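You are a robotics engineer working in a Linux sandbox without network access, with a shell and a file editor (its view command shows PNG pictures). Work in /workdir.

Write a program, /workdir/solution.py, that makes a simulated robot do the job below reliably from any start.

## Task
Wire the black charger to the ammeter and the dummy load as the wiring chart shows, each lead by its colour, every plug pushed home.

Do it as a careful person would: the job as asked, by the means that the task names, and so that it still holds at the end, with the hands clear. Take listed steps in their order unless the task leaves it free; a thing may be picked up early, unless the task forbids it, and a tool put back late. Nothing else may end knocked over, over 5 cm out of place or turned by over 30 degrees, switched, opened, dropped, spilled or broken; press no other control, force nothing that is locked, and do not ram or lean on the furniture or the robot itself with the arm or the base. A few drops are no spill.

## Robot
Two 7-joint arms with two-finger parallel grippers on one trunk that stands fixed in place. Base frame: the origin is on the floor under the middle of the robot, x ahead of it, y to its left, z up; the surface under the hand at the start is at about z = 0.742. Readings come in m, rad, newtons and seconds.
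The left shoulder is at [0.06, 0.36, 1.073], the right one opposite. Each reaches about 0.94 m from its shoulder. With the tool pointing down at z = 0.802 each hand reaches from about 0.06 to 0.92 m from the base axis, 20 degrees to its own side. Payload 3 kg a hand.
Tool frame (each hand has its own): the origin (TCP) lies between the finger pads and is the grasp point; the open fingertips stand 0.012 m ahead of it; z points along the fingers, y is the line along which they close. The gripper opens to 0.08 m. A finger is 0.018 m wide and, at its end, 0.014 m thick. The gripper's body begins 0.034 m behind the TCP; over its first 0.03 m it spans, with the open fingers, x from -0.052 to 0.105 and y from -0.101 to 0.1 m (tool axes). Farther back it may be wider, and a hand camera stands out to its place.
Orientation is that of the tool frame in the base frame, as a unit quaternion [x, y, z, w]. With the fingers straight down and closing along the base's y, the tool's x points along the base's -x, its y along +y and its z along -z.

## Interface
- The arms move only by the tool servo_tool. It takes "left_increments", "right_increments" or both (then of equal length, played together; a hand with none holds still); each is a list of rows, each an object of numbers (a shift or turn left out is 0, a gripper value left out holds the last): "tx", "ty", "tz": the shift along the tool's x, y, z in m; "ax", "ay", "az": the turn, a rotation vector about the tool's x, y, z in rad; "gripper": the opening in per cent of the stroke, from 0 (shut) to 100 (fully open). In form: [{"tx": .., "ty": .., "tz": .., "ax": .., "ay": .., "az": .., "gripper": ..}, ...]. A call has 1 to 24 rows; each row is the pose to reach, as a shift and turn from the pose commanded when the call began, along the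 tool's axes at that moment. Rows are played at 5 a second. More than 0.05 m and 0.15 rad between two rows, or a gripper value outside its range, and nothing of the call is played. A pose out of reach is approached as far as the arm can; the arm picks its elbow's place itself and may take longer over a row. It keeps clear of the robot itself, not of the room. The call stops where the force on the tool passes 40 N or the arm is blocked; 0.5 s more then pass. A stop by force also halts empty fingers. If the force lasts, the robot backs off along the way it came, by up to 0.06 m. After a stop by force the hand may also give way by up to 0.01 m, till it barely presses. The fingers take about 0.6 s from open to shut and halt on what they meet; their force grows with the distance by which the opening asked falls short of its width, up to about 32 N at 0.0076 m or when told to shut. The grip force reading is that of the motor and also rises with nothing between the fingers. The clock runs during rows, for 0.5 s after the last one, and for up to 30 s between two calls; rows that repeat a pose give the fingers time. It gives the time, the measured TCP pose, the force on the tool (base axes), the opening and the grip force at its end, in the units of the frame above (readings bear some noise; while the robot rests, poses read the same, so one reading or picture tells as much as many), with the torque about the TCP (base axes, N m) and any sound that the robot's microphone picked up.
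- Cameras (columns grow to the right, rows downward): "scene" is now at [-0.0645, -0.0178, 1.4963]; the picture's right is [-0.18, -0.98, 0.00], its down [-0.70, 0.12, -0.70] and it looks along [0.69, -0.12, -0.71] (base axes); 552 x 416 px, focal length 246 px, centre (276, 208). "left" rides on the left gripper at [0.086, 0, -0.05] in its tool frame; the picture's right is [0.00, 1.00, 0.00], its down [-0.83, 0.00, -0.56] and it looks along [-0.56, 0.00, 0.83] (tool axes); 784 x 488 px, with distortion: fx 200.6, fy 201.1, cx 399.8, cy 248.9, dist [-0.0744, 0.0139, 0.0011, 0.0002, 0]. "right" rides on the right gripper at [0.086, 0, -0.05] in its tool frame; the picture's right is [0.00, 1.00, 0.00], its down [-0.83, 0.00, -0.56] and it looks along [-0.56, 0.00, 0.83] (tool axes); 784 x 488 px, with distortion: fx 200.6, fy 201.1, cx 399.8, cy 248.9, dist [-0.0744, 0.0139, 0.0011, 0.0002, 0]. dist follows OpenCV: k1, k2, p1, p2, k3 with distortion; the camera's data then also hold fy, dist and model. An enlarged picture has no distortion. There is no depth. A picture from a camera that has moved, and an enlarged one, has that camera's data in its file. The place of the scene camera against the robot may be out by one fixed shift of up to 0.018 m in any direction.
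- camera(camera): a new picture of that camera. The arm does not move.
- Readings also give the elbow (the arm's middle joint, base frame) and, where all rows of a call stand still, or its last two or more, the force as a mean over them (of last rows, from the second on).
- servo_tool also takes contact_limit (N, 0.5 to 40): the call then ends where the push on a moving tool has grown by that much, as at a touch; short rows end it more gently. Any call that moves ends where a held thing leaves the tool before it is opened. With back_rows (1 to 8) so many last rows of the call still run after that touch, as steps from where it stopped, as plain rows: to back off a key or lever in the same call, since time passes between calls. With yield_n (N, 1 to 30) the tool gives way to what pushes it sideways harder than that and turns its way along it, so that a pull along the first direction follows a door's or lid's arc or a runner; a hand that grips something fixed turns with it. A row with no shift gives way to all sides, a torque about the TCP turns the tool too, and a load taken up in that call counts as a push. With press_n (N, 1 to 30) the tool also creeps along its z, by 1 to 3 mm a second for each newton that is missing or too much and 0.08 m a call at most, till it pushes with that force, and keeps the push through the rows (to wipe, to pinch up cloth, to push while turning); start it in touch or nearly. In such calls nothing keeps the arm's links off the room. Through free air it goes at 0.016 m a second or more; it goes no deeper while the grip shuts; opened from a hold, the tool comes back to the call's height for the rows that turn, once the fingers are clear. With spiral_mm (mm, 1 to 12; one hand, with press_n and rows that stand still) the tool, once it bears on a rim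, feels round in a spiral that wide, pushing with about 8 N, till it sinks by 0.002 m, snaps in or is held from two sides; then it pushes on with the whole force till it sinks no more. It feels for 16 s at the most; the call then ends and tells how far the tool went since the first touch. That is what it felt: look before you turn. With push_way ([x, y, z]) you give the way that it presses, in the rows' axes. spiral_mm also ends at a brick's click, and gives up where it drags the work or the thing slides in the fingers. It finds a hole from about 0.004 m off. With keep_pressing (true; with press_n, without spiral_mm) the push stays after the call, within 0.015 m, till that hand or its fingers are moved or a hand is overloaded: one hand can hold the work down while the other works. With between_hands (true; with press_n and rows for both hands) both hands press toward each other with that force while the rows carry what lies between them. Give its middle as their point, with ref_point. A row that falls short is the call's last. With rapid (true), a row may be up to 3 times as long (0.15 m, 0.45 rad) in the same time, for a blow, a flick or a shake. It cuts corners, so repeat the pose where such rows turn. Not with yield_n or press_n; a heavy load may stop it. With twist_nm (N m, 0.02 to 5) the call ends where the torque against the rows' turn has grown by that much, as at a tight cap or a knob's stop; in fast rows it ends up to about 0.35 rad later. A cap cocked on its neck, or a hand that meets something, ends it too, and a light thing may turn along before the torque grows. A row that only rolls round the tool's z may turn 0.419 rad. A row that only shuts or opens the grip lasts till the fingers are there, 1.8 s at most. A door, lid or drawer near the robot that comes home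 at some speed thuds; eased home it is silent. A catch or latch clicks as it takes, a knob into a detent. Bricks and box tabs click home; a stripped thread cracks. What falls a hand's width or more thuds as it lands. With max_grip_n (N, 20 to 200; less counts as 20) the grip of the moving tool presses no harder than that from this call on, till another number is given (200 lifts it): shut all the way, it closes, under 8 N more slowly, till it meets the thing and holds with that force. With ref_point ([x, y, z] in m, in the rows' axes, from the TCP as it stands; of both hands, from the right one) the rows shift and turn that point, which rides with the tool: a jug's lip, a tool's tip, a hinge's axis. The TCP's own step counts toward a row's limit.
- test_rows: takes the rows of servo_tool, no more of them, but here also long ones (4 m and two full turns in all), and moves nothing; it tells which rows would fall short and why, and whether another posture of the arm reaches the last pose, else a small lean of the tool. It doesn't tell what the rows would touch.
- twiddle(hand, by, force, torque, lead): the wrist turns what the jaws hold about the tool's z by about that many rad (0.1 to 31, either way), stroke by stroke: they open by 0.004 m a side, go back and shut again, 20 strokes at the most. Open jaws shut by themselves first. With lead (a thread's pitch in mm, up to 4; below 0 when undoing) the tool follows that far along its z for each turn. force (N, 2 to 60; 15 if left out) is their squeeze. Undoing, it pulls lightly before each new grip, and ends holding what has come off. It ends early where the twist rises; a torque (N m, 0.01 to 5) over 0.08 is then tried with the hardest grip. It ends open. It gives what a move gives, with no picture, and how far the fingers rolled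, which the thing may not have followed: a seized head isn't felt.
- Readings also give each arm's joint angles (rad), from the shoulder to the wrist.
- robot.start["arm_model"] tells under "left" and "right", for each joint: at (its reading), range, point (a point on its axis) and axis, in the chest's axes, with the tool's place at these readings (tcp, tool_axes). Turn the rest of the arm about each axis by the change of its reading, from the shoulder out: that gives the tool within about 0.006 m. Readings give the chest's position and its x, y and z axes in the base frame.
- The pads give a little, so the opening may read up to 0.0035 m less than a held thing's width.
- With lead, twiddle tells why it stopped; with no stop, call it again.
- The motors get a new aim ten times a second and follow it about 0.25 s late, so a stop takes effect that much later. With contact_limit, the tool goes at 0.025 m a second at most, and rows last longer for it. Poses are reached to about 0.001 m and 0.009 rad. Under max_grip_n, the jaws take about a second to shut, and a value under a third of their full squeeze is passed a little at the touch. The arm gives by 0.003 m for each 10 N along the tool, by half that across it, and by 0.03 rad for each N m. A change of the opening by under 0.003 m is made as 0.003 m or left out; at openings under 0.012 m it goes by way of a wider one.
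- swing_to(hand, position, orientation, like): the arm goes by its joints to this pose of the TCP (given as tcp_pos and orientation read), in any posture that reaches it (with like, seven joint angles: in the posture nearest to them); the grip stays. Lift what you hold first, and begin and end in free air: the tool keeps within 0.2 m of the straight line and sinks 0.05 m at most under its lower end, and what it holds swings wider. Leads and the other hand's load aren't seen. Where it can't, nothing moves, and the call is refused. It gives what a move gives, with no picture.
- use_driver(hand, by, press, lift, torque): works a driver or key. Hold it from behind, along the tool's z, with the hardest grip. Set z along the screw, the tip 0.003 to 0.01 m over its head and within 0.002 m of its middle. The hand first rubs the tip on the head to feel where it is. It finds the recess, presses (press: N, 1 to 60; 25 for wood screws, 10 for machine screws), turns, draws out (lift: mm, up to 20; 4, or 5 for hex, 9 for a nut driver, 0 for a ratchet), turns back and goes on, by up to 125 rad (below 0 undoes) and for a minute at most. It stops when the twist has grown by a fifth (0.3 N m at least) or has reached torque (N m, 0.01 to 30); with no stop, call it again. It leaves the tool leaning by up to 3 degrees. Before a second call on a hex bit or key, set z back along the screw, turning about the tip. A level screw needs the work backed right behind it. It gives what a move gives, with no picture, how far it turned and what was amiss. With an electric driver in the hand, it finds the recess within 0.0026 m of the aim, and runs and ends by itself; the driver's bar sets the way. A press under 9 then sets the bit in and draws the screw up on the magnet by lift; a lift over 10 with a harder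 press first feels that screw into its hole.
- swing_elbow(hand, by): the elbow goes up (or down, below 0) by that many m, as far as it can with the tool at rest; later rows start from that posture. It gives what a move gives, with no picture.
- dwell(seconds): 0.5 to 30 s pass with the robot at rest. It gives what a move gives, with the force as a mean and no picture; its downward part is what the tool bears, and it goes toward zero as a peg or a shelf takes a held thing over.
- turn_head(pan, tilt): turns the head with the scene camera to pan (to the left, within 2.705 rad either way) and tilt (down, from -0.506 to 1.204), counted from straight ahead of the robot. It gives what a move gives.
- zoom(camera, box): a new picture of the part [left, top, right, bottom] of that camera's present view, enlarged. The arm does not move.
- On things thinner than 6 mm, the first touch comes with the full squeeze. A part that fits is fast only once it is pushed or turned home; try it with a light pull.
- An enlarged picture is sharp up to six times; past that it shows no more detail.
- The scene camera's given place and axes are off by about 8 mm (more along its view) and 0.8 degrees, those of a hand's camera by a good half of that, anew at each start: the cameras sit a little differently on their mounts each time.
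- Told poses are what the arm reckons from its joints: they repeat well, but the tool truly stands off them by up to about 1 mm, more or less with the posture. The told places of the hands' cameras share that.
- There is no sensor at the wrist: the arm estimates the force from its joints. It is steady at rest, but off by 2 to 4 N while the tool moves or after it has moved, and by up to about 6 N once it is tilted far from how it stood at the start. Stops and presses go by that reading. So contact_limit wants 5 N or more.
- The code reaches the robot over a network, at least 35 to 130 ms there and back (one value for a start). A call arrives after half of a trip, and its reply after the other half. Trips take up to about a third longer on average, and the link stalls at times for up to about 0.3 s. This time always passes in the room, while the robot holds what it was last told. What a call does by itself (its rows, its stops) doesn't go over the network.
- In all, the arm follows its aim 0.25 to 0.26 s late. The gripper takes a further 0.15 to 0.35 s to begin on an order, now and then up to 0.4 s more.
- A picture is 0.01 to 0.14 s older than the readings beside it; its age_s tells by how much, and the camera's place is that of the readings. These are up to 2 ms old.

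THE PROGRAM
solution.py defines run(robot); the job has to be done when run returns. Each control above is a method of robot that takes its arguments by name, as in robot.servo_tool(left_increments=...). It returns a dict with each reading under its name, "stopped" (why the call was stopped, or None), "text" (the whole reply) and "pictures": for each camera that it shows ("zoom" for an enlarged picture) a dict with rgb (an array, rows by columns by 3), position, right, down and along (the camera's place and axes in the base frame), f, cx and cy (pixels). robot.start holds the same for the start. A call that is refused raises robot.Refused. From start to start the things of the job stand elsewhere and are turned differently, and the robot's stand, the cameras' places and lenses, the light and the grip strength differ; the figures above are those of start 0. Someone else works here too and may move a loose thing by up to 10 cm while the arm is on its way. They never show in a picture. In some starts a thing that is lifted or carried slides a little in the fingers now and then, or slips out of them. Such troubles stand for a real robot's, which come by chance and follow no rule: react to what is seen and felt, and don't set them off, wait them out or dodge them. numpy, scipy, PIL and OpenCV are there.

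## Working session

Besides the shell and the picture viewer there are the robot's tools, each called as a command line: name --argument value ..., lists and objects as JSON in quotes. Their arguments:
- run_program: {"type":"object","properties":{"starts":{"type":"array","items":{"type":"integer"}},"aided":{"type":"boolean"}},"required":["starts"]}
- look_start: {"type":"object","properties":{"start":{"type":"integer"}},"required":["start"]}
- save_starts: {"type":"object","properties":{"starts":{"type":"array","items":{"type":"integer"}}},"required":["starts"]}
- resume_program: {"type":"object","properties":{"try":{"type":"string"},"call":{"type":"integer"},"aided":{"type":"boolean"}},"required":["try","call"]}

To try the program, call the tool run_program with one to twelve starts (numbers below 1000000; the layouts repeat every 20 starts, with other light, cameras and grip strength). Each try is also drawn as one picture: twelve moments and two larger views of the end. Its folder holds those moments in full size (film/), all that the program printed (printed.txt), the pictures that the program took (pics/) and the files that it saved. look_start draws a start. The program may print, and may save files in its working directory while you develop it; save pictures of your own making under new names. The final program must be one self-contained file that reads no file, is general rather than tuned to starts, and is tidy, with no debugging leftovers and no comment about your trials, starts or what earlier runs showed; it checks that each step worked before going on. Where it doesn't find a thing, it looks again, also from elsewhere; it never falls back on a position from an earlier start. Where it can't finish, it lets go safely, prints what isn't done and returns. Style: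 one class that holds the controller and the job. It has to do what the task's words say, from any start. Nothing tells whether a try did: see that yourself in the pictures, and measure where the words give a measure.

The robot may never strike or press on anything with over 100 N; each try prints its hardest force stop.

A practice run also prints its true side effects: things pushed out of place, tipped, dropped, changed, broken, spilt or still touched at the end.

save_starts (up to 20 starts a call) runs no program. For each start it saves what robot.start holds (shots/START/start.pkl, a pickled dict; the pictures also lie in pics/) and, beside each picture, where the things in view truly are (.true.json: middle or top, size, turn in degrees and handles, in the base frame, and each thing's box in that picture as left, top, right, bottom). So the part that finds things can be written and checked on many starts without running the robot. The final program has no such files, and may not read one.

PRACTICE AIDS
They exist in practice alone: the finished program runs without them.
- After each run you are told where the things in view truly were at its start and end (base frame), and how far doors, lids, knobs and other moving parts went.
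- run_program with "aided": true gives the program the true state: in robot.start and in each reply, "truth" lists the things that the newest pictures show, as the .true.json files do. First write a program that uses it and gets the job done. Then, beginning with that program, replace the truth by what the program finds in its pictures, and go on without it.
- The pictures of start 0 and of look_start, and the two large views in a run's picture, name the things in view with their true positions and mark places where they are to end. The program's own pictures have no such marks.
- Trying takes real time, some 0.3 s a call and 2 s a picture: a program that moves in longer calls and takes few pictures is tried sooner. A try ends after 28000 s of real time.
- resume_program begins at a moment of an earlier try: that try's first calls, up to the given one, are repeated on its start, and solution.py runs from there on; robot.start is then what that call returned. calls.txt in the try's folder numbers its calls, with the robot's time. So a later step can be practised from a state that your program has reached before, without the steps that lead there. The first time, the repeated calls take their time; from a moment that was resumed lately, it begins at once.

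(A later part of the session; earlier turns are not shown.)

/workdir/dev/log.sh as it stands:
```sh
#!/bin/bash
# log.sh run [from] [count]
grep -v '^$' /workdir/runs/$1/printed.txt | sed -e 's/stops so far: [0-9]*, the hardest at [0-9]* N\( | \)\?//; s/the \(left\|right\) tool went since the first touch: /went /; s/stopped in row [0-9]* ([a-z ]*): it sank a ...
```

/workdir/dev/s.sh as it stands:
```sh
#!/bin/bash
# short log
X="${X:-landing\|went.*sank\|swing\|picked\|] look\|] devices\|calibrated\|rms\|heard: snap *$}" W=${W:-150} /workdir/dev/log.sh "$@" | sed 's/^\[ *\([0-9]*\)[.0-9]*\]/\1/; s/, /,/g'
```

```bash
cd /workdir; export X='landing\|went.*sank\|swing\|picked\|] devices\|calibrated\|rms\|heard: snap *|* *@\|INSERT True\| hold '; W=230 dev/s.sh 027_start14; cat dev/lv.py dev/mos.py; ls runs/027_start14 runs/027_start14/film
```

```text
44 look 0 r(0.477,-0.136,52|0.05 e1) r(0.440,-0.108,52|0.06 e1) y(0.537,0.030,-105|0.05 e1) y(0.493,0.042,-105|0.06 e2) b(0.553,-0.056,69|0.11 e0) b(0.596,-0.073,69|0.12 e1) g(0.478,-0.036,-100|0.08 e2) g(0.433,-0.027,-100|0.
52 MOVE relay black left c0.27 [[0.546,-0.075,-111,-20,0],[0.554,-0.009,-180,-20,0]] v16 stuck b 10s
97 look 0 r(0.477,-0.136,52|0.05 e1) r(0.440,-0.108,51|0.06 e1) y(0.537,0.030,-105|0.05 e2) y(0.493,0.043,-105|0.07 e2) b(0.575,-0.006,13|0.11 e1) b(0.596,-0.072,69|0.12 e0) g(0.433,-0.027,-100|0.07 e2) g(0.478,-0.036,-99|0.0
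104 MOVE rake black right c0.61 [[0.61,-0.094,-0,12,0],[0.557,-0.094,-0,12,0]] v21 stuck b 6s
122 look 0 r(0.476,-0.135,52|0.05 e1) r(0.440,-0.107,51|0.05 e1) y(0.537,0.030,-105|0.05 e1) y(0.492,0.043,-105|0.06 e2) b(0.573,-0.003,25|0.08 e1) b(0.543,-0.057,90|0.12 e0) g(0.432,-0.027,-100|0.04 e2) g(0.477,-0.035,-100|0
129 MOVE wire black left charger c0.81 [[0.553,-0.012,26,27,0],[0.602,0.117,14,27,0]] v25 stuck 7s
182 look 0 r(0.477,-0.136,52|0.04 e1) r(0.440,-0.108,52|0.15 e1) y(0.537,0.030,-105|0.06 e1) y(0.493,0.042,-105|0.07 e2) b(0.553,-0.057,69|0.11 e0) g(0.433,-0.027,-100|0.07 e1) g(0.478,-0.036,-100|0.19 e1)
190 MOVE wire black right load c1.51 [[0.545,-0.078,69,27,0],[0.632,-0.243,0,27,0]] v32 stuck 6s
244 look 0 r(0.476,-0.136,51|0.05 e1) r(0.440,-0.108,51|0.05 e0) y(0.537,0.030,-105|0.05 e1) y(0.493,0.043,-105|0.07 e2) g(0.432,-0.027,-100|0.04 e2) g(0.477,-0.035,-100|0.06 e2)
251 MOVE wire yellow left ammeter c2.65 [[0.498,0.064,-106,27,0],[0.632,-0.049,-0,27,0]] v38 stuck 6s
305 look 0 r(0.477,-0.135,52|0.05 e1) r(0.440,-0.108,51|0.06 e0) y(0.537,0.030,-109|0.06 e2) g(0.433,-0.027,-100|0.07 e1) g(0.478,-0.036,-100|0.09 e2)
305 MOVE relay yellow left c0.66 [[0.543,0.046,-109,8,0],[0.522,-0.057,-44,8,0]] v44 stuck 3s
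334 * TOUCH row 4 @lay_down
349 look 0 r(0.477,-0.135,52|0.05 e1) r(0.440,-0.108,51|0.06 e0) y(0.533,-0.078,-58|0.07 e1) g(0.432,-0.027,-100|0.08 e2) g(0.478,-0.035,-99|0.12 e3)
357 MOVE wire yellow right load c1.24 [[0.522,-0.059,-58,27,0],[0.632,-0.155,0,27,0]] v49 stuck 6s
406 look 0 r(0.440,-0.107,52|0.05 e1) r(0.476,-0.135,52|0.05 e1) g(0.477,-0.035,-101|0.18 e2) g(0.432,-0.027,-100|0.19 e2)
413 MOVE wire green left charger c3.17 [[0.436,-0.005,-100,27,0],[0.591,0.159,14,27,0]] v55 stuck 3s
473 look 0 r(0.476,-0.136,52|0.05 e1) r(0.440,-0.108,51|0.05 e0) g(0.478,-0.036,-100|0.27 e2)
473 MOVE wire green left load c3.57 [[0.482,-0.014,-101,27,0],[0.632,-0.199,0,27,0]] v62 stuck 2s
Trying again: other leads lie over the green plug
486 look 0 r(0.477,-0.135,52|0.05 e0) r(0.440,-0.108,51|0.06 e0) g(0.478,-0.036,-100|0.20 e2)
493 MOVE rake green right c0.79 [[0.503,-0.034,-0,12,0],[0.45,0.03,-0,12,0]] v67 stuck 7s
518 look 0 r(0.439,-0.107,52|0.05 e1) r(0.476,-0.135,52|0.05 e1) g(0.443,-0.021,-91|0.05 e1) [([0.624,0.101,0.813],-53.0)]
518 * stopped in row 7 (right hand): the force on the tool passed its limit at 58 N 
Trying again: the right arm stopped in row 7 (right hand): the force on the tool passed its limit at 58 N 
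549 look 1 g(0.463,0.003,28|0.11 e1) [([0.508,-0.079,0.793],-28.0)]
556 MOVE wire green left load c2.31 [[0.444,-0.007,29,27,0],[0.632,-0.199,0,27,0]] v75 stuck 6s
561 * stopped in row 6 (left hand): the force on the tool passed its limit at 49 N 
Trying again: the left arm stopped in row 6 (left hand): the force on the tool passed its limit at 49 N 
575 look 0 g(0.464,0.003,29|0.11 e2) [([0.504,-0.087,0.793],-21.0)]
575 MOVE wire green left load c2.93 [[0.445,-0.007,29,27,0],[0.632,-0.199,0,27,0]] v80 stuck 3s
582 * stopped in row 6 (left hand): the force on the tool passed its limit at 42 N 
Trying again: the left arm stopped in row 6 (left hand): the force on the tool passed its limit at 42 N 
596 look 0 [([0.501,-0.094,0.793],-14.0)]
596 no move v85
602 look 1 [([0.501,-0.094,0.793],-14.0)]
602 no move v89
606 look 2 g(0.420,-0.221,76|0.26 e16) [([0.501,-0.094,0.793],-14.0)]
613 MOVE wire green right load c3.60 [[0.414,-0.242,76,27,0],[0.632,-0.199,0,27,0]] v93 stuck 7s
Trying again: no green plug lies where one seemed to be
626 look 0 [([0.501,-0.094,0.793],-14.0)]
626 no move v98
631 look 1 [([0.501,-0.094,0.793],-14.0)]
631 no move v102
637 look 2 g(0.421,-0.203,75|0.30 e7) [([0.501,-0.094,0.793],-14.0)]
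637 MOVE wire green right load c2.98 [[0.416,-0.224,76,27,0],[0.632,-0.199,0,27,0]] v106 stuck 2s
Trying again: no green plug lies where one seemed to be
648 look 0 [([0.501,-0.094,0.793],-14.0)]
648 no move v111
653 look 1 [([0.501,-0.094,0.793],-14.0)]
653 no move v115
658 look 2 g(0.421,-0.203,76|0.50 e7) [([0.501,-0.094,0.793],-14.0)]
658 MOVE wire green right load c2.98 [[0.415,-0.224,76,27,0],[0.632,-0.199,0,27,0]] v119 stuck 1s
Trying again: no green plug lies where one seemed to be
669 look 0 [([0.501,-0.094,0.793],-14.0)]
669 no move v124
674 look 1 [([0.501,-0.094,0.793],-14.0)]
674 no move v128
679 look 2 [([0.501,-0.094,0.793],-14.0)]
679 no move v132
684 look 3 g(0.459,0.000,30|0.55 e5) [([0.501,-0.094,0.793],-14.0)]
691 MOVE relay green left c1.96 [[0.444,-0.008,30,8,0],[0.418,0.075,22,8,0]] v136 stuck 4s
Trying again: no green plug lies where one seemed to be
699 look 0 [([0.501,-0.094,0.793],-14.0)]
699 no move v141
704 look 1 [([0.501,-0.094,0.793],-14.0)]
704 no move v145
709 look 2 g(0.420,-0.220,76|0.46 e15) [([0.501,-0.094,0.793],-14.0)]
716 MOVE wire green right load c3.56 [[0.415,-0.241,76,27,0],[0.632,-0.199,0,27,0]] v149 stuck 4s
Trying again: no green plug lies where one seemed to be
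725 look 0 [([0.501,-0.094,0.793],-14.0)]
725 no move v154
730 look 1 [([0.501,-0.094,0.793],-14.0)]
730 no move v158
736 look 2 [([0.501,-0.094,0.793],-14.0)]
736 no move v162
740 look 3 [([0.501,-0.094,0.793],-14.0)]
740 no move v166
746 look 4 [([0.501,-0.094,0.793],-14.0)]
746 no move v170
750 look 5 [([0.501,-0.094,0.793],-14.0)]
750 no move v174
755 look 6 [([0.501,-0.094,0.793],-14.0)]
755 no move v178
Not done: the red lead isn't plugged into the charger.
Not done: the red lead isn't plugged into the ammeter.
Not done: the green lead isn't plugged into the load.
762 END seated 5
end
import sys,pickle,time,glob,re
exec(open('/workdir/solution.py').read().split('import pickle, time, traceback')[0])
np.set_printoptions(precision=4, suppress=True, linewidth=220)
class Fake:
    Refused=Exception
    def __init__(s,n): s.start=pickle.load(open(f'/workdir/shots/{n%20}/start.pkl','rb'))
_F={}
def lv(f):
    d=pickle.load(open(f,'rb')); n=int(re.search(r'start(\d+)',f).group(1))%20
    if n not in _F: _F[n]=Fake(n)
    j=Wiring(_F[n]); v=Rec(**d['view']); v.rgb=cv2.imdecode(np.frombuffer(v.rgb,np.uint8),1)[...,::-1].astype(np.float32)
    j.mount=d['mount']; j.white=d['white']; j.places=d['places']; j.seated=d['seated']; j.nominal_at,j.nominal_axes=d['nominal']
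    j.mat_light=d.get('mat_light',j.mat_light); j.reading=dict(j.reading,**d['reading'])
    return j,v,d
def bgr(v): return np.ascontiguousarray(v.rgb[...,::-1].astype(np.uint8))
def draw(j,v,im,at,axes,col=(255,0,255),s=1):
    for so in j.plug_solids():
        h=cv2.convexHull(((j.project(v,at+so@axes.T)+0.5)*s*16-8).astype(np.int32)); cv2.polylines(im,[h],True,col,1,cv2.LINE_AA,4)
def sheet(ims,out,cols=3,W=520,names=None):
    ims=[cv2.resize(i,None,fx=W/i.shape[1],fy=W/i.shape[1],interpolation=cv2.INTER_AREA if W<i.shape[1] else cv2.INTER_CUBIC) for i in ims]
    H=max(i.shape[0] for i in ims); S=np.zeros(((len(ims)+cols-1)//cols*H,cols*W,3),np.uint8)
    for k,i in enumerate(ims):
        if names: cv2.putText(i,names[k],(3,14),0,0.5,(255,0,255),1)
        S[k//cols*H:k//cols*H+i.shape[0],k%cols*W:k%cols*W+min(W,i.shape[1])]=i[:,:W]
    cv2.imwrite(out,S)
def V(run,pat='*'):
    return sorted(glob.glob(f'/workdir/runs/{run}/v{pat}.pkl'))
if __name__=='__main__':
    # lv.py run cols W n n n
    run=sys.argv[1]; fs=[V(run,'%03d_*'%int(n))[0] for n in sys.argv[4:]]
    sheet([bgr(lv(f)[1]) for f in fs],'/workdir/pics/s.png',int(sys.argv[2]),int(sys.argv[3]),[f.split('/')[-1][:-4] for f in fs])
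def crop(run,n,p,m=0.1,j0=None):
    f=V(run,'%03d_*'%n)[0]; j,v,d=lv(f)
    c=j.project(v,p); r=np.abs(j.project(v,np.array(p)+[0,m,0])-c).max()
    im=cv2.getRectSubPix(bgr(v),(int(2*r),int(1.4*r)),(float(c[0]),float(c[1])))[::-1,::-1]
    return np.ascontiguousarray(np.clip((im/255.)**0.6*255,0,255).astype(np.uint8))
from lv import *
def bench(run,k=0):
    fs=V(run,'*_ov.pkl'.replace('.pkl','')); f=fs[k]; n=int(re.search(r'/v(\d+)',f).group(1))
    j,v,d=lv(f); hs=[lv(V(run,'%03d_*'%m)[0])[1] for m in (n-2,n-1)]; x,y=j.panel_line()
    j.bench=j.top_view([v,*hs],(x-0.1,y),(0.26,0.5)); return j,d
def im_of(j): return np.clip(j.bench.rgb[::-1,::-1,::-1]*1.2,0,255).astype(np.uint8).copy()
def px(j,p): c=(np.asarray(p)-j.bench.corner)*1000; h,w=j.bench.seen.shape; return int(w-1-c[1]),int(h-1-c[0])
if __name__=='__main__':
    sheet([im_of(bench(r)[0])[70:500] for r in sys.argv[3:]],'/workdir/pics/s.png',int(sys.argv[1]),int(sys.argv[2]),sys.argv[3:])
runs/027_start14:
calls.txt
film
film.png
pics
printed.txt
solution.py
v001_dev.pkl
v002_devZ.pkl
v003_cal.pkl
v004_cal.pkl
v005_cal.pkl
v006_cal.pkl
v007_cal.pkl
v008_cal.pkl
v009_cal.pkl
v010_cal.pkl
v011_cal.pkl
v012_cal.pkl
v013_ovZ.pkl
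v014_ovZ.pkl
v015_ovZ.pkl
v016_ov.pkl
v017_pickZ.pkl
v018_ovZ.pkl
v019_ovZ.pkl
v020_ovZ.pkl
v021_ov.pkl
v022_ovZ.pkl
v023_ovZ.pkl
v024_ovZ.pkl
v025_ov.pkl
v026_pickZ.pkl
v027_pickZ.pkl
v028_holdZ.pkl
v029_ovZ.pkl
v030_ovZ.pkl
v031_ovZ.pkl
v032_ov.pkl
v033_pickZ.pkl
v034_holdZ.pkl
v035_ovZ.pkl
v036_ovZ.pkl
v037_ovZ.pkl
v038_ov.pkl
v039_pickZ.pkl
v040_holdZ.pkl
v041_ovZ.pkl
v042_ovZ.pkl
v043_ovZ.pkl
v044_ov.pkl
v045_pickZ.pkl
v046_ovZ.pkl
v047_ovZ.pkl
v048_ovZ.pkl
v049_ov.pkl
v050_pickZ.pkl
v051_holdZ.pkl
v052_ovZ.pkl
v053_ovZ.pkl
v054_ovZ.pkl
v055_ov.pkl
v056_pickZ.pkl
v057_pickZ.pkl
v058_holdZ.pkl
v059_ovZ.pkl
v060_ovZ.pkl
v061_ovZ.pkl
v062_ov.pkl
v063_pickZ.pkl
v064_ovZ.pkl
v065_ovZ.pkl
v066_ovZ.pkl
v067_ov.pkl
v068_ovZ.pkl
v069_ovZ.pkl
v070_ovZ.pkl
v071_ov.pkl
v072_ovZ.pkl
v073_ovZ.pkl
v074_ovZ.pkl
v075_ov.pkl
v076_pickZ.pkl
v077_ovZ.pkl
v078_ovZ.pkl
v079_ovZ.pkl
v080_ov.pkl
v081_pickZ.pkl
v082_ovZ.pkl
v083_ovZ.pkl
v084_ovZ.pkl
v085_ov.pkl
v086_ovZ.pkl
v087_ovZ.pkl
v088_ovZ.pkl
v089_ov.pkl
v090_ovZ.pkl
v091_ovZ.pkl
v092_ovZ.pkl
v093_ov.pkl
v094_pickZ.pkl
v095_ovZ.pkl
v096_ovZ.pkl
v097_ovZ.pkl
v098_ov.pkl
v099_ovZ.pkl
v100_ovZ.pkl
v101_ovZ.pkl
v102_ov.pkl
v103_ovZ.pkl
v104_ovZ.pkl
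v105_ovZ.pkl
v106_ov.pkl
v107_pickZ.pkl
v108_ovZ.pkl
v109_ovZ.pkl
v110_ovZ.pkl
v111_ov.pkl
v112_ovZ.pkl
v113_ovZ.pkl
v114_ovZ.pkl
v115_ov.pkl
v116_ovZ.pkl
v117_ovZ.pkl
v118_ovZ.pkl
v119_ov.pkl
v120_pickZ.pkl
v121_ovZ.pkl
v122_ovZ.pkl
v123_ovZ.pkl
v124_ov.pkl
v125_ovZ.pkl
v126_ovZ.pkl
v127_ovZ.pkl
v128_ov.pkl
v129_ovZ.pkl
v130_ovZ.pkl
v131_ovZ.pkl
v132_ov.pkl
v133_ovZ.pkl
v134_ovZ.pkl
v135_ovZ.pkl
v136_ov.pkl
v137_pickZ.pkl
v138_ovZ.pkl
v139_ovZ.pkl
v140_ovZ.pkl
v141_ov.pkl
v142_ovZ.pkl
v143_ovZ.pkl
v144_ovZ.pkl
v145_ov.pkl
v146_ovZ.pkl
v147_ovZ.pkl
v148_ovZ.pkl
v149_ov.pkl
v150_pickZ.pkl
v151_ovZ.pkl
v152_ovZ.pkl
v153_ovZ.pkl
v154_ov.pkl
v155_ovZ.pkl
v156_ovZ.pkl
v157_ovZ.pkl
v158_ov.pkl
v159_ovZ.pkl
v160_ovZ.pkl
v161_ovZ.pkl
v162_ov.pkl
v163_ovZ.pkl
v164_ovZ.pkl
v165_ovZ.pkl
v166_ov.pkl
v167_ovZ.pkl
v168_ovZ.pkl
v169_ovZ.pkl
v170_ov.pkl
v171_ovZ.pkl
v172_ovZ.pkl
v173_ovZ.pkl
v174_ov.pkl
v175_ovZ.pkl
v176_ovZ.pkl
v177_ovZ.pkl
v178_ov.pkl

runs/027_start14/film:
00_0s.png
01_25s.png
02_52s.png
03_95s.png
04_130s.png
05_174s.png
06_220s.png
07_278s.png
08_357s.png
09_501s.png
10_626s.png
11_763s.png
```

```bash
cd /workdir; cat dev/p_vision.py
```

```text
    # ------------------------------------------------------------------ pictures

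    def view_of(self, hand, picture):
        """A hand camera's picture with the pose that the arm tells for it."""
        axes = np.stack([picture[k] for k in ("right", "down", "along")], 1)
        return Rec(hand=hand, rgb=np.asarray(picture["rgb"], np.float32),
                   told_at=np.array(picture["position"], float), told_axes=Rotation.from_matrix(axes).as_matrix(),
                   focal=np.array([picture["f"], picture.get("fy", picture["f"])]),
                   centre=np.array([picture["cx"], picture["cy"]]),
                   dist=np.array(picture.get("dist", np.zeros(5)), float), opening=self.opening(hand))

    def eye(self, view, mount=None):
        """Place and axes of the camera, corrected by the measured error of its mount."""
        mount = self.mount[view.hand] if mount is None else mount
        return (view.told_at + view.told_axes @ mount[:3],
                view.told_axes @ Rotation.from_rotvec(mount[3:]).as_matrix())

    def project(self, view, points, mount=None):
        at, axes = self.eye(view, mount)
        q = (np.asarray(points, float) - at) @ axes
        depth = np.maximum(q[..., 2], 0.25 * np.hypot(q[..., 0], q[..., 1]) + 1e-6)
        x, y = q[..., 0] / depth, q[..., 1] / depth
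        k1, k2, p1, p2, k3 = view.dist
        r2 = x * x + y * y
        gain = 1 + r2 * (k1 + r2 * (k2 + r2 * k3))
        u = x * gain + 2 * p1 * x * y + p2 * (r2 + 2 * x * x)
        v = y * gain + p1 * (r2 + 2 * y * y) + 2 * p2 * x * y
        return np.stack([u, v], -1) * view.focal + view.centre - 0.5

    def point_at_height(self, view, pixel, z):
        at, axes = self.eye(view)
        flat = (np.asarray(pixel, float) + 0.5 - view.centre) / view.focal
        x, y = cv2.undistortPointsIter(flat.reshape(1, 1, 2), np.eye(3), view.dist, None, None, (3, 50, 1e-9))[0, 0]
        ray = axes @ [x, y, 1.0]
        return at + ray * (z - at[2]) / min(ray[2], -1e-3)

    def tool_in(self, view):
        """The tool's pose at the moment of a picture."""
        axes = view.told_axes @ self.nominal_axes[view.hand].T
        return view.told_at - axes @ self.nominal_at[view.hand], axes

    def standing_things(self, view):
        """Mask of the pixels that the cases and the seated plugs cover."""
        solids = []
        for device, place in self.places.items():
            width, depth, height = DEVICES[device].size
            corners = np.stack(np.meshgrid([0, depth], np.linspace(-width / 2, width / 2, 4), [0, height]), -1).reshape(-1, 3)
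            solids.append(np.append(place[:2], TABLE) + corners @ self.plug_axes(place[3]).T)
        for plug in (self.seated_plug(*key) for key in self.seated):
            solids.append(plug.at + (np.vstack(self.plug_solids()[:2]) * [1, 1.2, 1.2]) @ self.plug_axes(plug.yaw).T)
        return self.silhouettes(view, solids)

    def silhouettes(self, view, solids):
        mask = np.zeros(view.rgb.shape[:2], np.uint8)
        for solid in solids:
            cv2.fillConvexPoly(mask, cv2.convexHull(np.round(self.project(view, solid)).astype(np.int32)), 1)
        return mask

    def own_parts(self, view):
        """Mask of the pixels that the hand's own fingers and body cover."""
        at, axes = self.tool_in(view)
        half = view.opening / 2
        parts = [[(x, y, -0.034) for x in (-0.02, 0.02) for y in np.linspace(-0.1, 0.1, 9)]
                 + [(0.03, y, -0.09) for y in (-0.1, 0, 0.1)]]
        for side in (-1, 1):
            parts.append([(x, side * (half + y), z) for x in (-0.011, 0.011) for y in (-0.001, 0.016) for z in (0.013, -0.012)])
            parts.append([(x, side * (half + y), z) for x in (-0.012, 0.012)
                          for y, z in ((0.004, -0.01), (0.017, -0.005), (0.004, -0.036), (0.03, -0.036))])
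        return self.silhouettes(view, [at + np.array(part) @ axes.T for part in parts])

    def sample(self, view, points):
        """The colours in which a grid of points appears, and which of the points are in sight."""
        pixels = self.project(view, points).astype(np.float32)
        rgb = cv2.remap(view.rgb, pixels, None, cv2.INTER_LINEAR, borderMode=cv2.BORDER_REPLICATE)
        hidden = cv2.remap(self.own_parts(view), pixels, None, cv2.INTER_NEAREST, borderValue=1)
        return rgb, hidden == 0

    def tint(self, view, rgb, colour):
        """How strongly each pixel has a lead's colour, from 0 to 1."""
        r, g, b = np.moveaxis(rgb * self.white[view.hand], -1, 0)
        total = r + g + b + 25
        if colour == "red":
            strength = (r - np.maximum(g, b) - 0.8 * np.abs(g - b)) / total / 0.32
        elif colour == "yellow":
            strength = (np.minimum(r, 1.15 * g) - b - 2 * np.maximum(r - 1.4 * g, 0) - 2 * np.maximum(g - r, 0)) / total / 0.32
        else:
            strength = (g - np.maximum(r, b)) / total / 0.2
        return np.clip(strength, 0, 1)

    def balance_white(self, view):
        """Takes the grey mat under the hand as neutral."""
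        at, _ = self.eye(view)
        grid = np.stack(np.meshgrid(np.linspace(0.38, 0.58, 60), at[1] + np.linspace(-0.15, 0.15, 60), TABLE), -1)[:, :, 0]
        rgb, seen = self.sample(view, grid)
        mat = np.median(rgb[seen], axis=0)
        self.white[view.hand] = np.clip(mat.mean() / mat, 0.8, 1.25).astype(np.float32)
        self.mat_light[view.hand] = float(mat.mean())

    # ------------------------------------------------------------------ devices

    @staticmethod
    def heading(yaw):
        return np.array([np.cos(yaw), np.sin(yaw), 0.0])

    def socket(self, device, colour, place=None):
        """Middle of a socket's mouth; a device's place is x, y, z of its panel's middle and its yaw."""
        place = self.places[device] if place is None else place
        return place[:3] + DEVICES[device].sockets[colour] * self.heading(place[3] + np.pi / 2)

    def ring_blobs(self, view, colour):
        """Points at socket height where a patch of about a ring's size and colour shows."""
        mask = (self.tint(view, cv2.GaussianBlur(view.rgb, (0, 0), 0.6), colour) > 0.4) & (self.own_parts(view) == 0)
        _, _, stats, centres = cv2.connectedComponentsWithStats(mask.astype(np.uint8))
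        points = []
        for (_, _, width, _, area), centre in zip(stats[1:], centres[1:]):
            point = self.point_at_height(view, centre, TABLE + SOCKET_HEIGHT)
            across = np.linalg.norm(self.point_at_height(view, centre + [width, 0], point[2]) - point)
            if area >= 4 and 0.008 < across < 0.026 and 0.4 < point[0] < 1.0 and abs(point[1]) < 0.65:
                points.append(point)
        return points

    def find_ring(self, view, near, yaw, reach):
        """The best concentric pattern on a panel near a point: its middle and how clean it is (0 to 1)."""
        step = 0.0002 if reach < 0.006 else 0.0003
        side = self.heading(yaw + np.pi / 2)
        edge = int(0.0098 / step)
        ticks = np.arange(-int(reach / step) - edge, int(reach / step) + edge + 1) * step
        rgb, seen = self.sample(view, near + ticks[None, :, None] * side + ticks[:, None, None] * UP)
        rgb = np.sqrt(rgb)
        radius = np.hypot(*np.mgrid[-edge:edge + 1, -edge:edge + 1]) * step

        def sums(image, kernel):
            return cv2.filter2D(image, -1, kernel.astype(np.float32))[edge:-edge, edge:-edge]

        disc = radius < 0.0098
        mean_part = (sums(rgb, disc) ** 2).sum(-1) / disc.sum()
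        spread = sums((rgb ** 2).sum(-1), disc) - mean_part
        bounds = (0, 0.0021, 0.0031, RING_RADIUS, 0.0098)
        zones = [(radius >= a) & (radius < b) for a, b in zip(bounds, bounds[1:])]
        explained = sum((sums(rgb, zone) ** 2).sum(-1) / zone.sum() for zone in zones) - mean_part
        score = explained / (spread + 0.01 * disc.sum())
        score[sums((~seen).astype(np.float32), radius < RING_RADIUS) > 0.5] = 0
        row, col = np.unravel_index(score.argmax(), score.shape)
        if min(row, col) == 0 or max(row, col) == len(score) - 1:
            return near, 0.0

        def peak(a, b, c):
            return 0.5 * (a - c) / min(a - 2 * b + c, -1e-9)

        middle = (len(score) - 1) / 2
        across = col - middle + peak(*score[row, col - 1:col + 2])
        up = row - middle + peak(*score[row - 1:row + 2, col])
        return near + step * (across * side + up * UP), float(score[row, col])

    def spot_device(self, view, device):
        """A device's place from the pattern of its coloured rings, or None."""
        sockets = DEVICES[device].sockets
        first, second = [c for c in sockets if c != "black"]
        best, best_score = None, 0.4
        for a in self.ring_blobs(view, first):
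            for b in self.ring_blobs(view, second):
                yaw = np.arctan2(b[0] - a[0], a[1] - b[1])
                if abs(np.linalg.norm(a - b) - (sockets[first] - sockets[second])) > 0.007 or abs(yaw) > rad(45):
                    continue
                middle = (a + b) / 2 - (sockets[first] + sockets[second]) / 2 * self.heading(yaw + np.pi / 2)
                place = np.append(middle, yaw)
                score = min(self.find_ring(view, self.socket(device, c, place), yaw, 0.005)[1] for c in (first, second))
                if score > best_score:
                    best, best_score = place, score
        return best

    # ------------------------------------------------------------------ plugs

    @staticmethod
    def plug_solids():
        """Corner points of a plug's body, tail and pin, with x along the pin."""
        def section(x, half, flat):
            return [(x, s * a, t * b) for s in (-1, 1) for t in (-1, 1) for a, b in ((half, flat), (flat, half))]

        body = (section(0, FLAT, FLAT) + section(-CHAMFER, PLUG_HALF, FLAT)
                + section(CHAMFER - BODY, PLUG_HALF, FLAT) + section(-BODY, FLAT, FLAT))
        tail = section(-BODY, 0.004, 0.0017) + section(-BODY - TAIL, 0.0026, 0.0011)
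        pin = section(0, 0.002, 0.0008) + section(PIN, 0.002, 0.0008)
        return np.array(body), np.array(tail), np.array(pin)

    def outline_distance(self, view, solid, pixels):
        """How many pixels outside the outline of a convex solid each pixel lies (negative inside)."""
        corners = self.project(view, solid)
        hull = corners[cv2.convexHull(corners.astype(np.float32), returnPoints=False)[:, 0]]
        edges = np.roll(hull, -1, 0) - hull
        normals = np.stack([edges[:, 1], -edges[:, 0]], 1) / (np.linalg.norm(edges, axis=1, keepdims=True) + 1e-9)
        return (pixels @ normals.T - (hull * normals).sum(1)).max(1)

    def fit_plug(self, view, colour, at, yaw):
        """Fits the outline of a lying plug to a picture, leaving out what other leads hide. The plug that it
        gives has a doubt: the share of it that doesn't match."""
        solids = self.plug_solids()
        start, spread = np.array([*at[:2], yaw]), np.array([0.005, 0.005, 0.3])
        free = self.own_parts(view) == 0
        plug = Rec(colour=colour, at=np.array([*at[:2], TABLE + PLUG_HALF]), yaw=yaw, doubt=1.0, sure=False)
        ground = self.ground_light(view, plug)
        scale = view.focal[0] / max((at - self.eye(view)[0]) @ self.eye(view)[1][:, 2], 0.02)
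        z = np.zeros(3)

        def outside(z, solid, pixels):
            x = start + z * spread
            return self.outline_distance(view, [x[0], x[1], TABLE + PLUG_HALF] + solid @ self.plug_axes(x[2]).T, pixels)

        for blur in (0.0015, 0.0005):
            corners = self.project(view, plug.at + np.vstack(solids) @ self.plug_axes(plug.yaw).T)
            low = np.maximum(corners.min(0) - 0.01 * scale, 0).astype(int)
            high = np.minimum(corners.max(0) + 0.01 * scale, np.array(free.shape[::-1]) - 1).astype(int)
            if (high - low).min() < 6:
                return plug
            soft = max(blur * scale, 0.6)
            layers = self.own_and_other(view, view.rgb[low[1]:high[1], low[0]:high[0]], colour, ground)
            stride = max(1, int(0.0008 * scale))
            pixels = np.stack(np.meshgrid(np.arange(low[0], high[0], stride), np.arange(low[1], high[1], stride)), -1).reshape(-1, 2)
            body, tail, pin, cable = (outside(z, solid, pixels) / scale for solid in (*solids, solids[1] * [1, 1.5, 1.5] - [TAIL + 0.002, 0, 0]))
            near = np.minimum(body, tail)
            keep = (near < 0.0015 + 3 * blur) & ((np.minimum(pin, cable) > 0) | (near < 0)) & free[pixels[:, 1], pixels[:, 0]]
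            if (near[keep] < 0).sum() < max(0.4 * (near < 0).sum(), 12):
                return plug
            pixels = pixels[keep]
            shown, other = (cv2.GaussianBlur(layer, (0, 0), max(soft - 0.5, 0.3))[::stride, ::stride].reshape(-1)[keep] for layer in layers)
            weight = np.clip(1 - 2 * other, 0, 1)

            def cover(z):
                return 0.5 - 0.5 * np.tanh(np.minimum(outside(z, solids[0], pixels), outside(z, solids[1], pixels)) / soft * 0.8)

            def residual(z):
                return np.append((cover(z) - shown) * weight * 30 / np.sqrt(len(shown)), 0.3 * z)

            z = least_squares(residual, z + 1e-3, jac=self.slope(residual), max_nfev=12).x
            plug.at[:2], plug.yaw = start[:2] + z[:2] * spread[:2], self.wrap(start[2] + z[2] * spread[2])
        covered = cover(z)
        plug.doubt = float((np.abs(covered - shown) @ weight + 0.4 * covered @ (1 - weight)) / (covered.sum() + 1e-6))
        return plug

    @staticmethod
    def slope(function, step=0.01):
        """Jacobian of a function by forward differences of a fixed size."""
        def jacobian(z):
            here = function(z)
            return np.stack([(function(z + step * e) - here) / step for e in np.eye(len(z))], 1)
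        return jacobian

    def likeness(self, view, rgb, colour, ground):
        """Like tint, but black too, which is judged against the brightness of the ground around it."""
        if colour != "black":
            return np.clip((self.tint(view, rgb, colour) - 0.15) / 0.7, 0, 1)
        light = (rgb * self.white[view.hand]).max(-1)
        coloured = np.max([self.tint(view, rgb, c) for c in CHART if c != "black"], 0)
        return (np.clip((0.62 - light / (ground + 1)) / 0.24, 0, 1) * np.clip(2 - 4 * coloured, 0, 1)).astype(np.float32)

    def own_and_other(self, view, rgb, colour, ground):
        """How far pixels have one lead's colour, and how far they have that of another lead instead."""
        shown = {c: self.likeness(view, rgb, c, ground) for c in CHART}
        own = shown.pop(colour)
        return own, np.maximum(np.max(list(shown.values()), 0) - own, 0)

    @staticmethod
    def plug_axes(yaw, pitch=0.0):
        return Rotation.from_euler("ZY", [yaw, -pitch]).as_matrix()

    def along(self, plug, back):
        """The point of a plug's axis that lies so far behind its shoulder."""
        return plug.at - np.multiply.outer(back, self.heading(plug.yaw))
< truncated lines 269-285 >
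...ur: self.likeness(views[0], rgb, colour, ground) * seen for colour in CHART}
        cover = {colour: np.minimum(2 * layer, 1) for colour, layer in shown.items()}
        cover["black"] = np.minimum(2 * cv2.blur(np.clip(5 * shown["black"] - 4, 0, 1), (3, 3)), 1)
        cover["unseen"] = np.where(seen & (ground > 0.35 * np.median(ground[seen])), 0, 0.5)
        return Rec(views=views, corner=grid[0, 0], rgb=rgb, seen=seen, shown=shown, cover=cover)

    def clutter(self, points, but=None):
        """How far cables or other things cover some points of the bench, from 0 to 1, leaving out one lead."""
        cells = np.clip(np.round((points - self.bench.corner)[..., :2] * 1000).astype(int), 0, np.array(self.bench.seen.shape) - 1)
        return float(np.max([layer[cells[..., 0], cells[..., 1]] for name, layer in self.bench.cover.items() if name != but], 0).mean())

    def clutter_round(self, at, yaw, but=None):
        """How far the ground that a plug and the fingers need at a spot is covered."""
        return self.clutter(at + np.mgrid[-0.05:0.025:0.003, -0.03:0.031:0.003, 0:1].reshape(3, -1).T @ self.plug_axes(yaw).T, but)

    def follow_cable(self, view, colour, start, yaw):
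        """The direction, near a yaw, in which a thin line of a colour leaves a point, and how clear it is (0 to 1)."""
        angles, lengths = np.meshgrid(yaw + rad(np.arange(-72, 73, 3)), np.linspace(0.006, 0.03, 13))
        along = np.stack([np.cos(angles), np.sin(angles), 0 * angles], -1)
        (left, _), (line, seen), (right, _) = (self.sample(view, start + lengths[..., None] * along + aside * np.cross(UP, along))
                                               for aside in (-0.005, 0, 0.005))
        way = self.white[view.hand] * CABLE_TINT[colour]
        ridge = np.minimum((line - left) @ way, (line - right) @ way)
        strength = np.clip(ridge / (0.2 * np.median(left + right) / 2 + 3), 0, 1) * seen
        loose = cv2.dilate(strength, np.ones((1, 5))).mean(0)
        return angles[0, np.argmax(loose + strength.mean(0))], float(loose.max())

    def has_cable(self, view, plug):
        return self.follow_cable(view, plug.colour, self.along(plug, BODY + TAIL) - 0.003 * UP, plug.yaw + np.pi)[1]

    def trace_cable(self, plug):
        """Points of a plug's cable, every 2 cm from its tail on, as far as it shows clearly."""
        points, yaw = [self.along(plug, BODY + TAIL) - 0.003 * UP], plug.yaw + np.pi
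        for _ in range(6):
            yaw, clear = self.follow_cable(self.best_view(points[-1]), plug.colour, points[-1], yaw)
            if clear < 0.5:
                break
            points.append(points[-1] + 0.02 * self.heading(yaw))
        return points[1:]

    def runs_under_charger(self, colour):
        """Whether a loose lead meets the charger's front edge between its feet. Black wouldn't show there."""
        if colour == "black" or len(self.free_sockets(colour)) < 2:
            return False
        place = self.places["charger"]
        edge = np.append(place[:2], TABLE + 0.002)
        grid = edge + np.mgrid[-0.004:-0.0005:0.001, -0.06:0.06:0.001, 0:1][..., 0].transpose(1, 2, 0) @ self.plug_axes(place[3]).T
        view = self.best_view(edge)
        rgb, seen = self.sample(view, grid)
        shows = ((self.tint(view, rgb, colour) > 0.3) & seen).any(0)
        return np.trim_zeros(~shows).size - (~shows).sum() >= 3

    def best_view(self, point):
        """The sharpest of the top view's pictures that shows a point with its surroundings."""
        around = point + 0.05 * np.array([[(1, 0, 0), (0, 1, 0), (-1, 0, 0), (0, -1, 0)]])
        return next((view for view in self.bench.views[:0:-1] if self.sample(view, around)[1].all()), self.bench.views[0])

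    def has_ends(self, view, plug):
        """How much more of the plug's colour shows at its tail than at its pin, from -1 to 1."""
        beyond, across = np.meshgrid(np.linspace(0.003, 0.008, 6), [-0.002, 0, 0.002])
        spots = np.vstack([beyond + 0.002, -BODY - beyond])[..., None] * [1, 0, 0] + np.vstack([across] * 2)[..., None] * [0, 1, 0]
        rgb = self.sample(view, plug.at + spots @ self.plug_axes(plug.yaw).T)[0]
        shown = self.likeness(view, rgb, plug.colour, self.ground_light(view, plug))
        return float(shown[3:].mean() - shown[:3].mean())

    def surroundings(self, view, plug):
        along, across = np.meshgrid(np.linspace(-0.045, 0.02, 14), [-0.02, -0.016, -0.012, 0.012, 0.016, 0.02])
        points = plug.at + along[..., None] * self.heading(plug.yaw) + across[..., None] * self.heading(plug.yaw + np.pi / 2)
        return self.sample(view, points)[0] * self.white[view.hand]

    def ground_light(self, view, plug):
        return np.percentile(self.surroundings(view, plug).max(-1), 65)

    def on_bench(self, view, plug):
        """The share of a plug's surroundings that has the bench's pale, even colour."""
        rgb = self.surroundings(view, plug)
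        pale = (np.ptp(rgb, axis=-1) < 0.25 * rgb.max(-1)) & (rgb.max(-1) > 0.45 * self.mat_light[view.hand])
        return float(pale.mean())

    def find_plugs(self, colour):
        """Whatever looks like a plug of a colour in the top view, the least doubtful first."""
        own = self.bench.shown[colour]
        other = np.max([layer for c, layer in self.bench.shown.items() if c != colour], 0)
        shown = np.maximum(own, other * np.clip(2.5 * cv2.blur(own, (13, 13)), 0, 0.8))
        core = cv2.blur(shown, (9, 9))
        peaks = (core > 0.65) & (core >= cv2.dilate(core, np.ones((9, 9))))
        count, _, _, centres = cv2.connectedComponentsWithStats(cv2.dilate(peaks.astype(np.uint8), np.ones((3, 3))))
        found, tried = [], []
        for score, row, col, yaw in sorted((self.match_plug(shown, col, row) for col, row in centres[1:count]), reverse=True):
            centre = self.bench.corner + np.array([row, col, 0]) * 0.001
            if score < 0.35 or len(tried) == 8 or any(np.linalg.norm(centre - point) < 0.011 for point in tried):
                continue
            tried.append(centre)
            view = self.best_view(centre)
            plugs = [self.fit_plug(view, colour, centre + BODY / 2 * self.heading(a), a) for a in (yaw, yaw + np.pi)]
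            for plug in plugs:
                plug.doubt += (0.15 * (1 - self.has_cable(view, plug)) + 0.15 * (1 - self.has_ends(view, plug))
                               + max(0.65 - self.on_bench(view, plug), 0))
            found.append(min(plugs, key=lambda p: p.doubt))
        return sorted(found, key=lambda p: p.doubt)

    @staticmethod
    def match_plug(shown, col, row):
        """Best place and yaw of a plug's body near a cell of a top view in millimetres, with its score."""
        along, across = np.meshgrid(np.arange(-34, 35), np.arange(-23, 24), indexing="ij")
        a, b = along[10:-10, 8:-8], np.abs(across[10:-10, 8:-8])
        inside = (np.abs(a) <= 13) & (b <= 5)
        outside = ((b >= 11) & (np.abs(a) <= 18)) | ((np.abs(a) >= 20) & (b >= 5) & (b <= 8))
        kernel = (inside / inside.sum() - outside / outside.sum()).astype(np.float32)
        best = (-1.0, row, col, 0.0)
        for yaw in rad(np.arange(0, 180, 7.5)):
            c, s = np.cos(yaw), np.sin(yaw)
            turned = cv2.remap(shown, (col + s * along + c * across).astype(np.float32),
                               (row + c * along - s * across).astype(np.float32), cv2.INTER_LINEAR)
            _, score, _, (j, i) = cv2.minMaxLoc(cv2.matchTemplate(turned, kernel, cv2.TM_CCORR))
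            best = max(best, (score, row + c * (i - 10) - s * (j - 8), col + s * (i - 10) + c * (j - 8), yaw))
        return best

    def outline_edges(self, view, at, axes):
        """The edges that make up a plug's outline in a picture, as pairs of points in the plug's frame."""
        edges = []
        for solid, shortest in zip(self.plug_solids(), (0.002, 0.005, 0.005)):
            hull = solid[cv2.convexHull(self.project(view, at + solid @ axes.T).astype(np.float32), returnPoints=False)[:, 0]]
            for a, b in zip(hull, np.roll(hull, -1, 0)):
                length = np.linalg.norm(b - a)
                cuts = np.linspace(a, b, int(length / 0.007) + 2)
                edges += list(zip(cuts, cuts[1:])) if length > shortest else []
        return np.array(edges)

    def edge_steps(self, view, edges, reach):
        """The step of colour across each of some straight edges, given for many trial poses as pairs of points."""
        ends = self.project(view, edges)
        line = ends[..., 1, :] - ends[..., 0, :]
        normals = line[..., None, ::-1] * [1, -1] / (np.linalg.norm(line, axis=-1)[..., None, None] + 1e-6)
        pixels = np.linspace(ends[..., 0, :], ends[..., 1, :], 6, axis=-2)[..., 1:-1, :]
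        image = cv2.GaussianBlur(np.sqrt(view.rgb), (0, 0), 0.6 * reach)
        one, other = (cv2.remap(image, (pixels + side * reach * normals).reshape(len(edges), -1, 2).astype(np.float32), None,
                                cv2.INTER_LINEAR, borderMode=cv2.BORDER_REPLICATE) for side in (-1, 1))
        return np.linalg.norm((one - other).reshape(len(edges), -1, 4, 3).mean(2), axis=-1)

    def fit_edges(self, view, at, axes, edges, spread, tries=16000):
        """Shifts and turns a plug, within a spread along and about its own axes, till the given edges lie on
        steps of colour in a sharp picture. Gives its place, its axes and the mean strength of the steps."""
        middle = np.array([-BODY / 2, 0, 0])
        eye, eye_axes = self.eye(view)
        lengths = np.linalg.norm(np.diff(self.project(view, at + edges @ axes.T), axis=1)[:, 0], axis=1)
        scale = view.focal[0] / ((at + axes @ middle - eye) @ eye_axes[:, 2])
        best = np.zeros((1, 6))
        for share, stray, gap in ((1, 1, 0.0005), (0.25, 0.15, 0.0004), (0.2, 0.08, 0.0003), (0.12, 0.04, 0.0002), (0.1, 0.02, 0.00015)):
            count = int(share * tries)
            moves = best[self.random.integers(len(best), size=count)] + stray * self.random.uniform(-1, 1, (count, 6)) * spread
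            turns = axes @ Rotation.from_rotvec(moves[:, 3:]).as_matrix()
            places = at + (middle + moves[:, :3]) @ axes.T
            moved = places[:, None] + (edges - middle).reshape(-1, 3) @ turns.transpose(0, 2, 1)
            scores = np.sqrt(self.edge_steps(view, moved.reshape(count, -1, 2, 3), max(gap * scale, 1.2))) @ lengths / lengths.sum()
            order = np.argsort(-scores)
            best = moves[order[:max(count // 100, 5)]]
        return places[order[0]] - turns[order[0]] @ middle, turns[order[0]], float(scores[order[0]])

    def held_plug(self, tool, hold):
        """The shoulder's place and the axes of a plug in the hand."""
        level = tool[1] @ self.axes_of(np.array([0, 0, 0, 0, hold[2], 0])).T
        return tool[0] + level @ [hold[0], 0, hold[1]], level

    def read_hold(self, view, hold):
        """How a plug really lies in the hand, from a close picture of its back: the outline of its body gives
        its place, and the rims of its tail give its pitch. Also tells how clear the outline is."""
        def ring(x, corners):
            points = np.insert(np.array(corners, float), 0, x, axis=1)
            return np.stack([points[:-1], points[1:]], 1)

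        a, b = PLUG_HALF + 0.0001, FLAT + 0.0001
        back = np.array([CHAMFER - BODY, 0, 0])
        outline = ring(back[0], [(a, b), (b, a), (0, a), (-b, a), (-a, b), (-a, 0), (-a, -b), (-b, -a), (0, -a), (b, -a), (a, -b), (a, 0), (a, b)])
        outline = outline @ Rotation.from_euler("X", rad(45) * (view.opening > ON_CHAMFERS)).as_matrix()
        arc = np.array([(np.cos(t), np.sin(t)) for t in rad(np.arange(0, 181, 30))])
        rims = np.vstack([ring(-BODY, 0.00445 * arc), ring(-BODY - TAIL, 0.00283 * arc)])
        tool = self.tool_in(view)
        at, axes, score = self.fit_edges(view, *self.held_plug(tool, hold + [0.001, 0.001, 0]), outline, [0.005, 0.003, 0.005, 0.04, 0, 0], tries=24000)
        pitches = rad(np.arange(-20, 20.1, 0.25))
        turns = axes @ Rotation.from_euler("Y", -pitches[:, None]).as_matrix()
        steps = self.edge_steps(view, at + axes @ back + np.einsum("nij,ekj->neki", turns, rims - back), 1.8)
        best = np.argmax(steps[:, :6].mean(1) * steps[:, 6:].mean(1))
        offset = turns[best].T @ (at + axes @ back - tool[0]) - back
        return np.array([offset[0], offset[2], hold[2] - pitches[best]]), score

    def tail_shows(self, view, colour, hold):
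        """Whether no other lead hangs across the back of a held plug."""
        at, axes = self.held_plug(self.tool_in(view), hold)
        grid = np.stack(np.meshgrid([-BODY, -BODY - TAIL / 2], np.linspace(-0.004, 0.004, 9), np.linspace(-0.003, 0.0045, 9)), -1)
        rgb = self.sample(view, at + grid.reshape(1, -1, 3) @ axes.T)[0]
        shown = {c: self.tint(view, rgb, c) > 0.3 for c in CHART if c != "black"}
        return shown.get(colour, ~np.any(list(shown.values()), 0)).mean() > 0.9

    def body_shows(self, view, plug):
        """The share of a plug's top that has its colour in a picture; what other leads hide counts half."""
        grid = np.stack(np.meshgrid(np.linspace(-0.026, -0.004, 12), np.linspace(-0.004, 0.004, 5), 0.005), -1)[:, :, 0]
        rgb = self.sample(view, plug.at + grid @ self.plug_axes(plug.yaw).T)[0]
        own, other = self.own_and_other(view, rgb, plug.colour, self.ground_light(view, plug))
        return float((own + other / 2).mean())

    def refine_plug(self, view, plug):
        """A lying plug's exact place in a close picture, or None if it isn't about where it was seen."""
        found = []
        for at, yaw in ((plug.at, plug.yaw), (plug.at - BODY * self.heading(plug.yaw), plug.yaw + np.pi)):
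            axes = self.plug_axes(yaw)
            at, axes, score = self.fit_edges(view, at, axes, self.outline_edges(view, at, axes), [0.008, 0.007, 0, 0, 0, 0.25])
            fit = Rec(colour=plug.colour, at=at, yaw=np.arctan2(axes[1, 0], axes[0, 0]))
            fit.score = score * (1 + 0.3 * self.has_ends(view, fit))
            if self.body_shows(view, fit) > 0.6:
                found.append(fit)
        return max(found, key=lambda fit: fit.score, default=None)

    @staticmethod
    def wrap(angle):
        return (angle + np.pi) % (2 * np.pi) - np.pi

    @staticmethod
    def box_distance(points, middle, yaw, half):
        """Distance of points from an upright box (negative inside)."""
        c, s = np.cos(yaw), np.sin(yaw)
        over = np.abs((points - middle) @ np.array([[c, -s, 0], [s, c, 0], [0, 0, 1]])) - half
        return np.linalg.norm(np.maximum(over, 0), axis=-1) + np.minimum(over.max(-1), 0)

    def case_distance(self, device, points):
        width, depth, height = DEVICES[device].size
        place = self.places[device]
        middle = np.append(place[:2], TABLE) + depth / 2 * self.heading(place[3])
        return self.box_distance(points, middle, place[3], np.array([depth / 2, width / 2, height]))
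```

```bash
cd /workdir/dev; python3 lv.py 027_start14 2 780 67 71 75 80; grep -n '' ../runs/027_start14/calls.txt | awk -F'[ :]+' '{print}' | sed -n 1,3p; grep -n 'servo\|swing' ../runs/027_start14/calls.txt | awk '{ if ($0 ~ / 4[89][0-9]\.| 5[012][0-9]\./) print }' | cut -c1-220
```

```text
1:1 3.0 s servo_tool
2:2 6.0 s servo_tool
3:3 6.1 s camera
231:231 481.1 s servo_tool
233:233 486.7 s servo_tool
238:238 493.4 s servo_tool
240:240 498.5 s servo_tool
241:241 501.3 s servo_tool
242:242 503.3 s servo_tool
243:243 507.5 s servo_tool
244:244 509.3 s servo_tool
245:245 518.7 s servo_tool
250:250 524.7 s servo_tool
251:251 526.4 s servo_tool
252:252 529.9 s servo_tool
```

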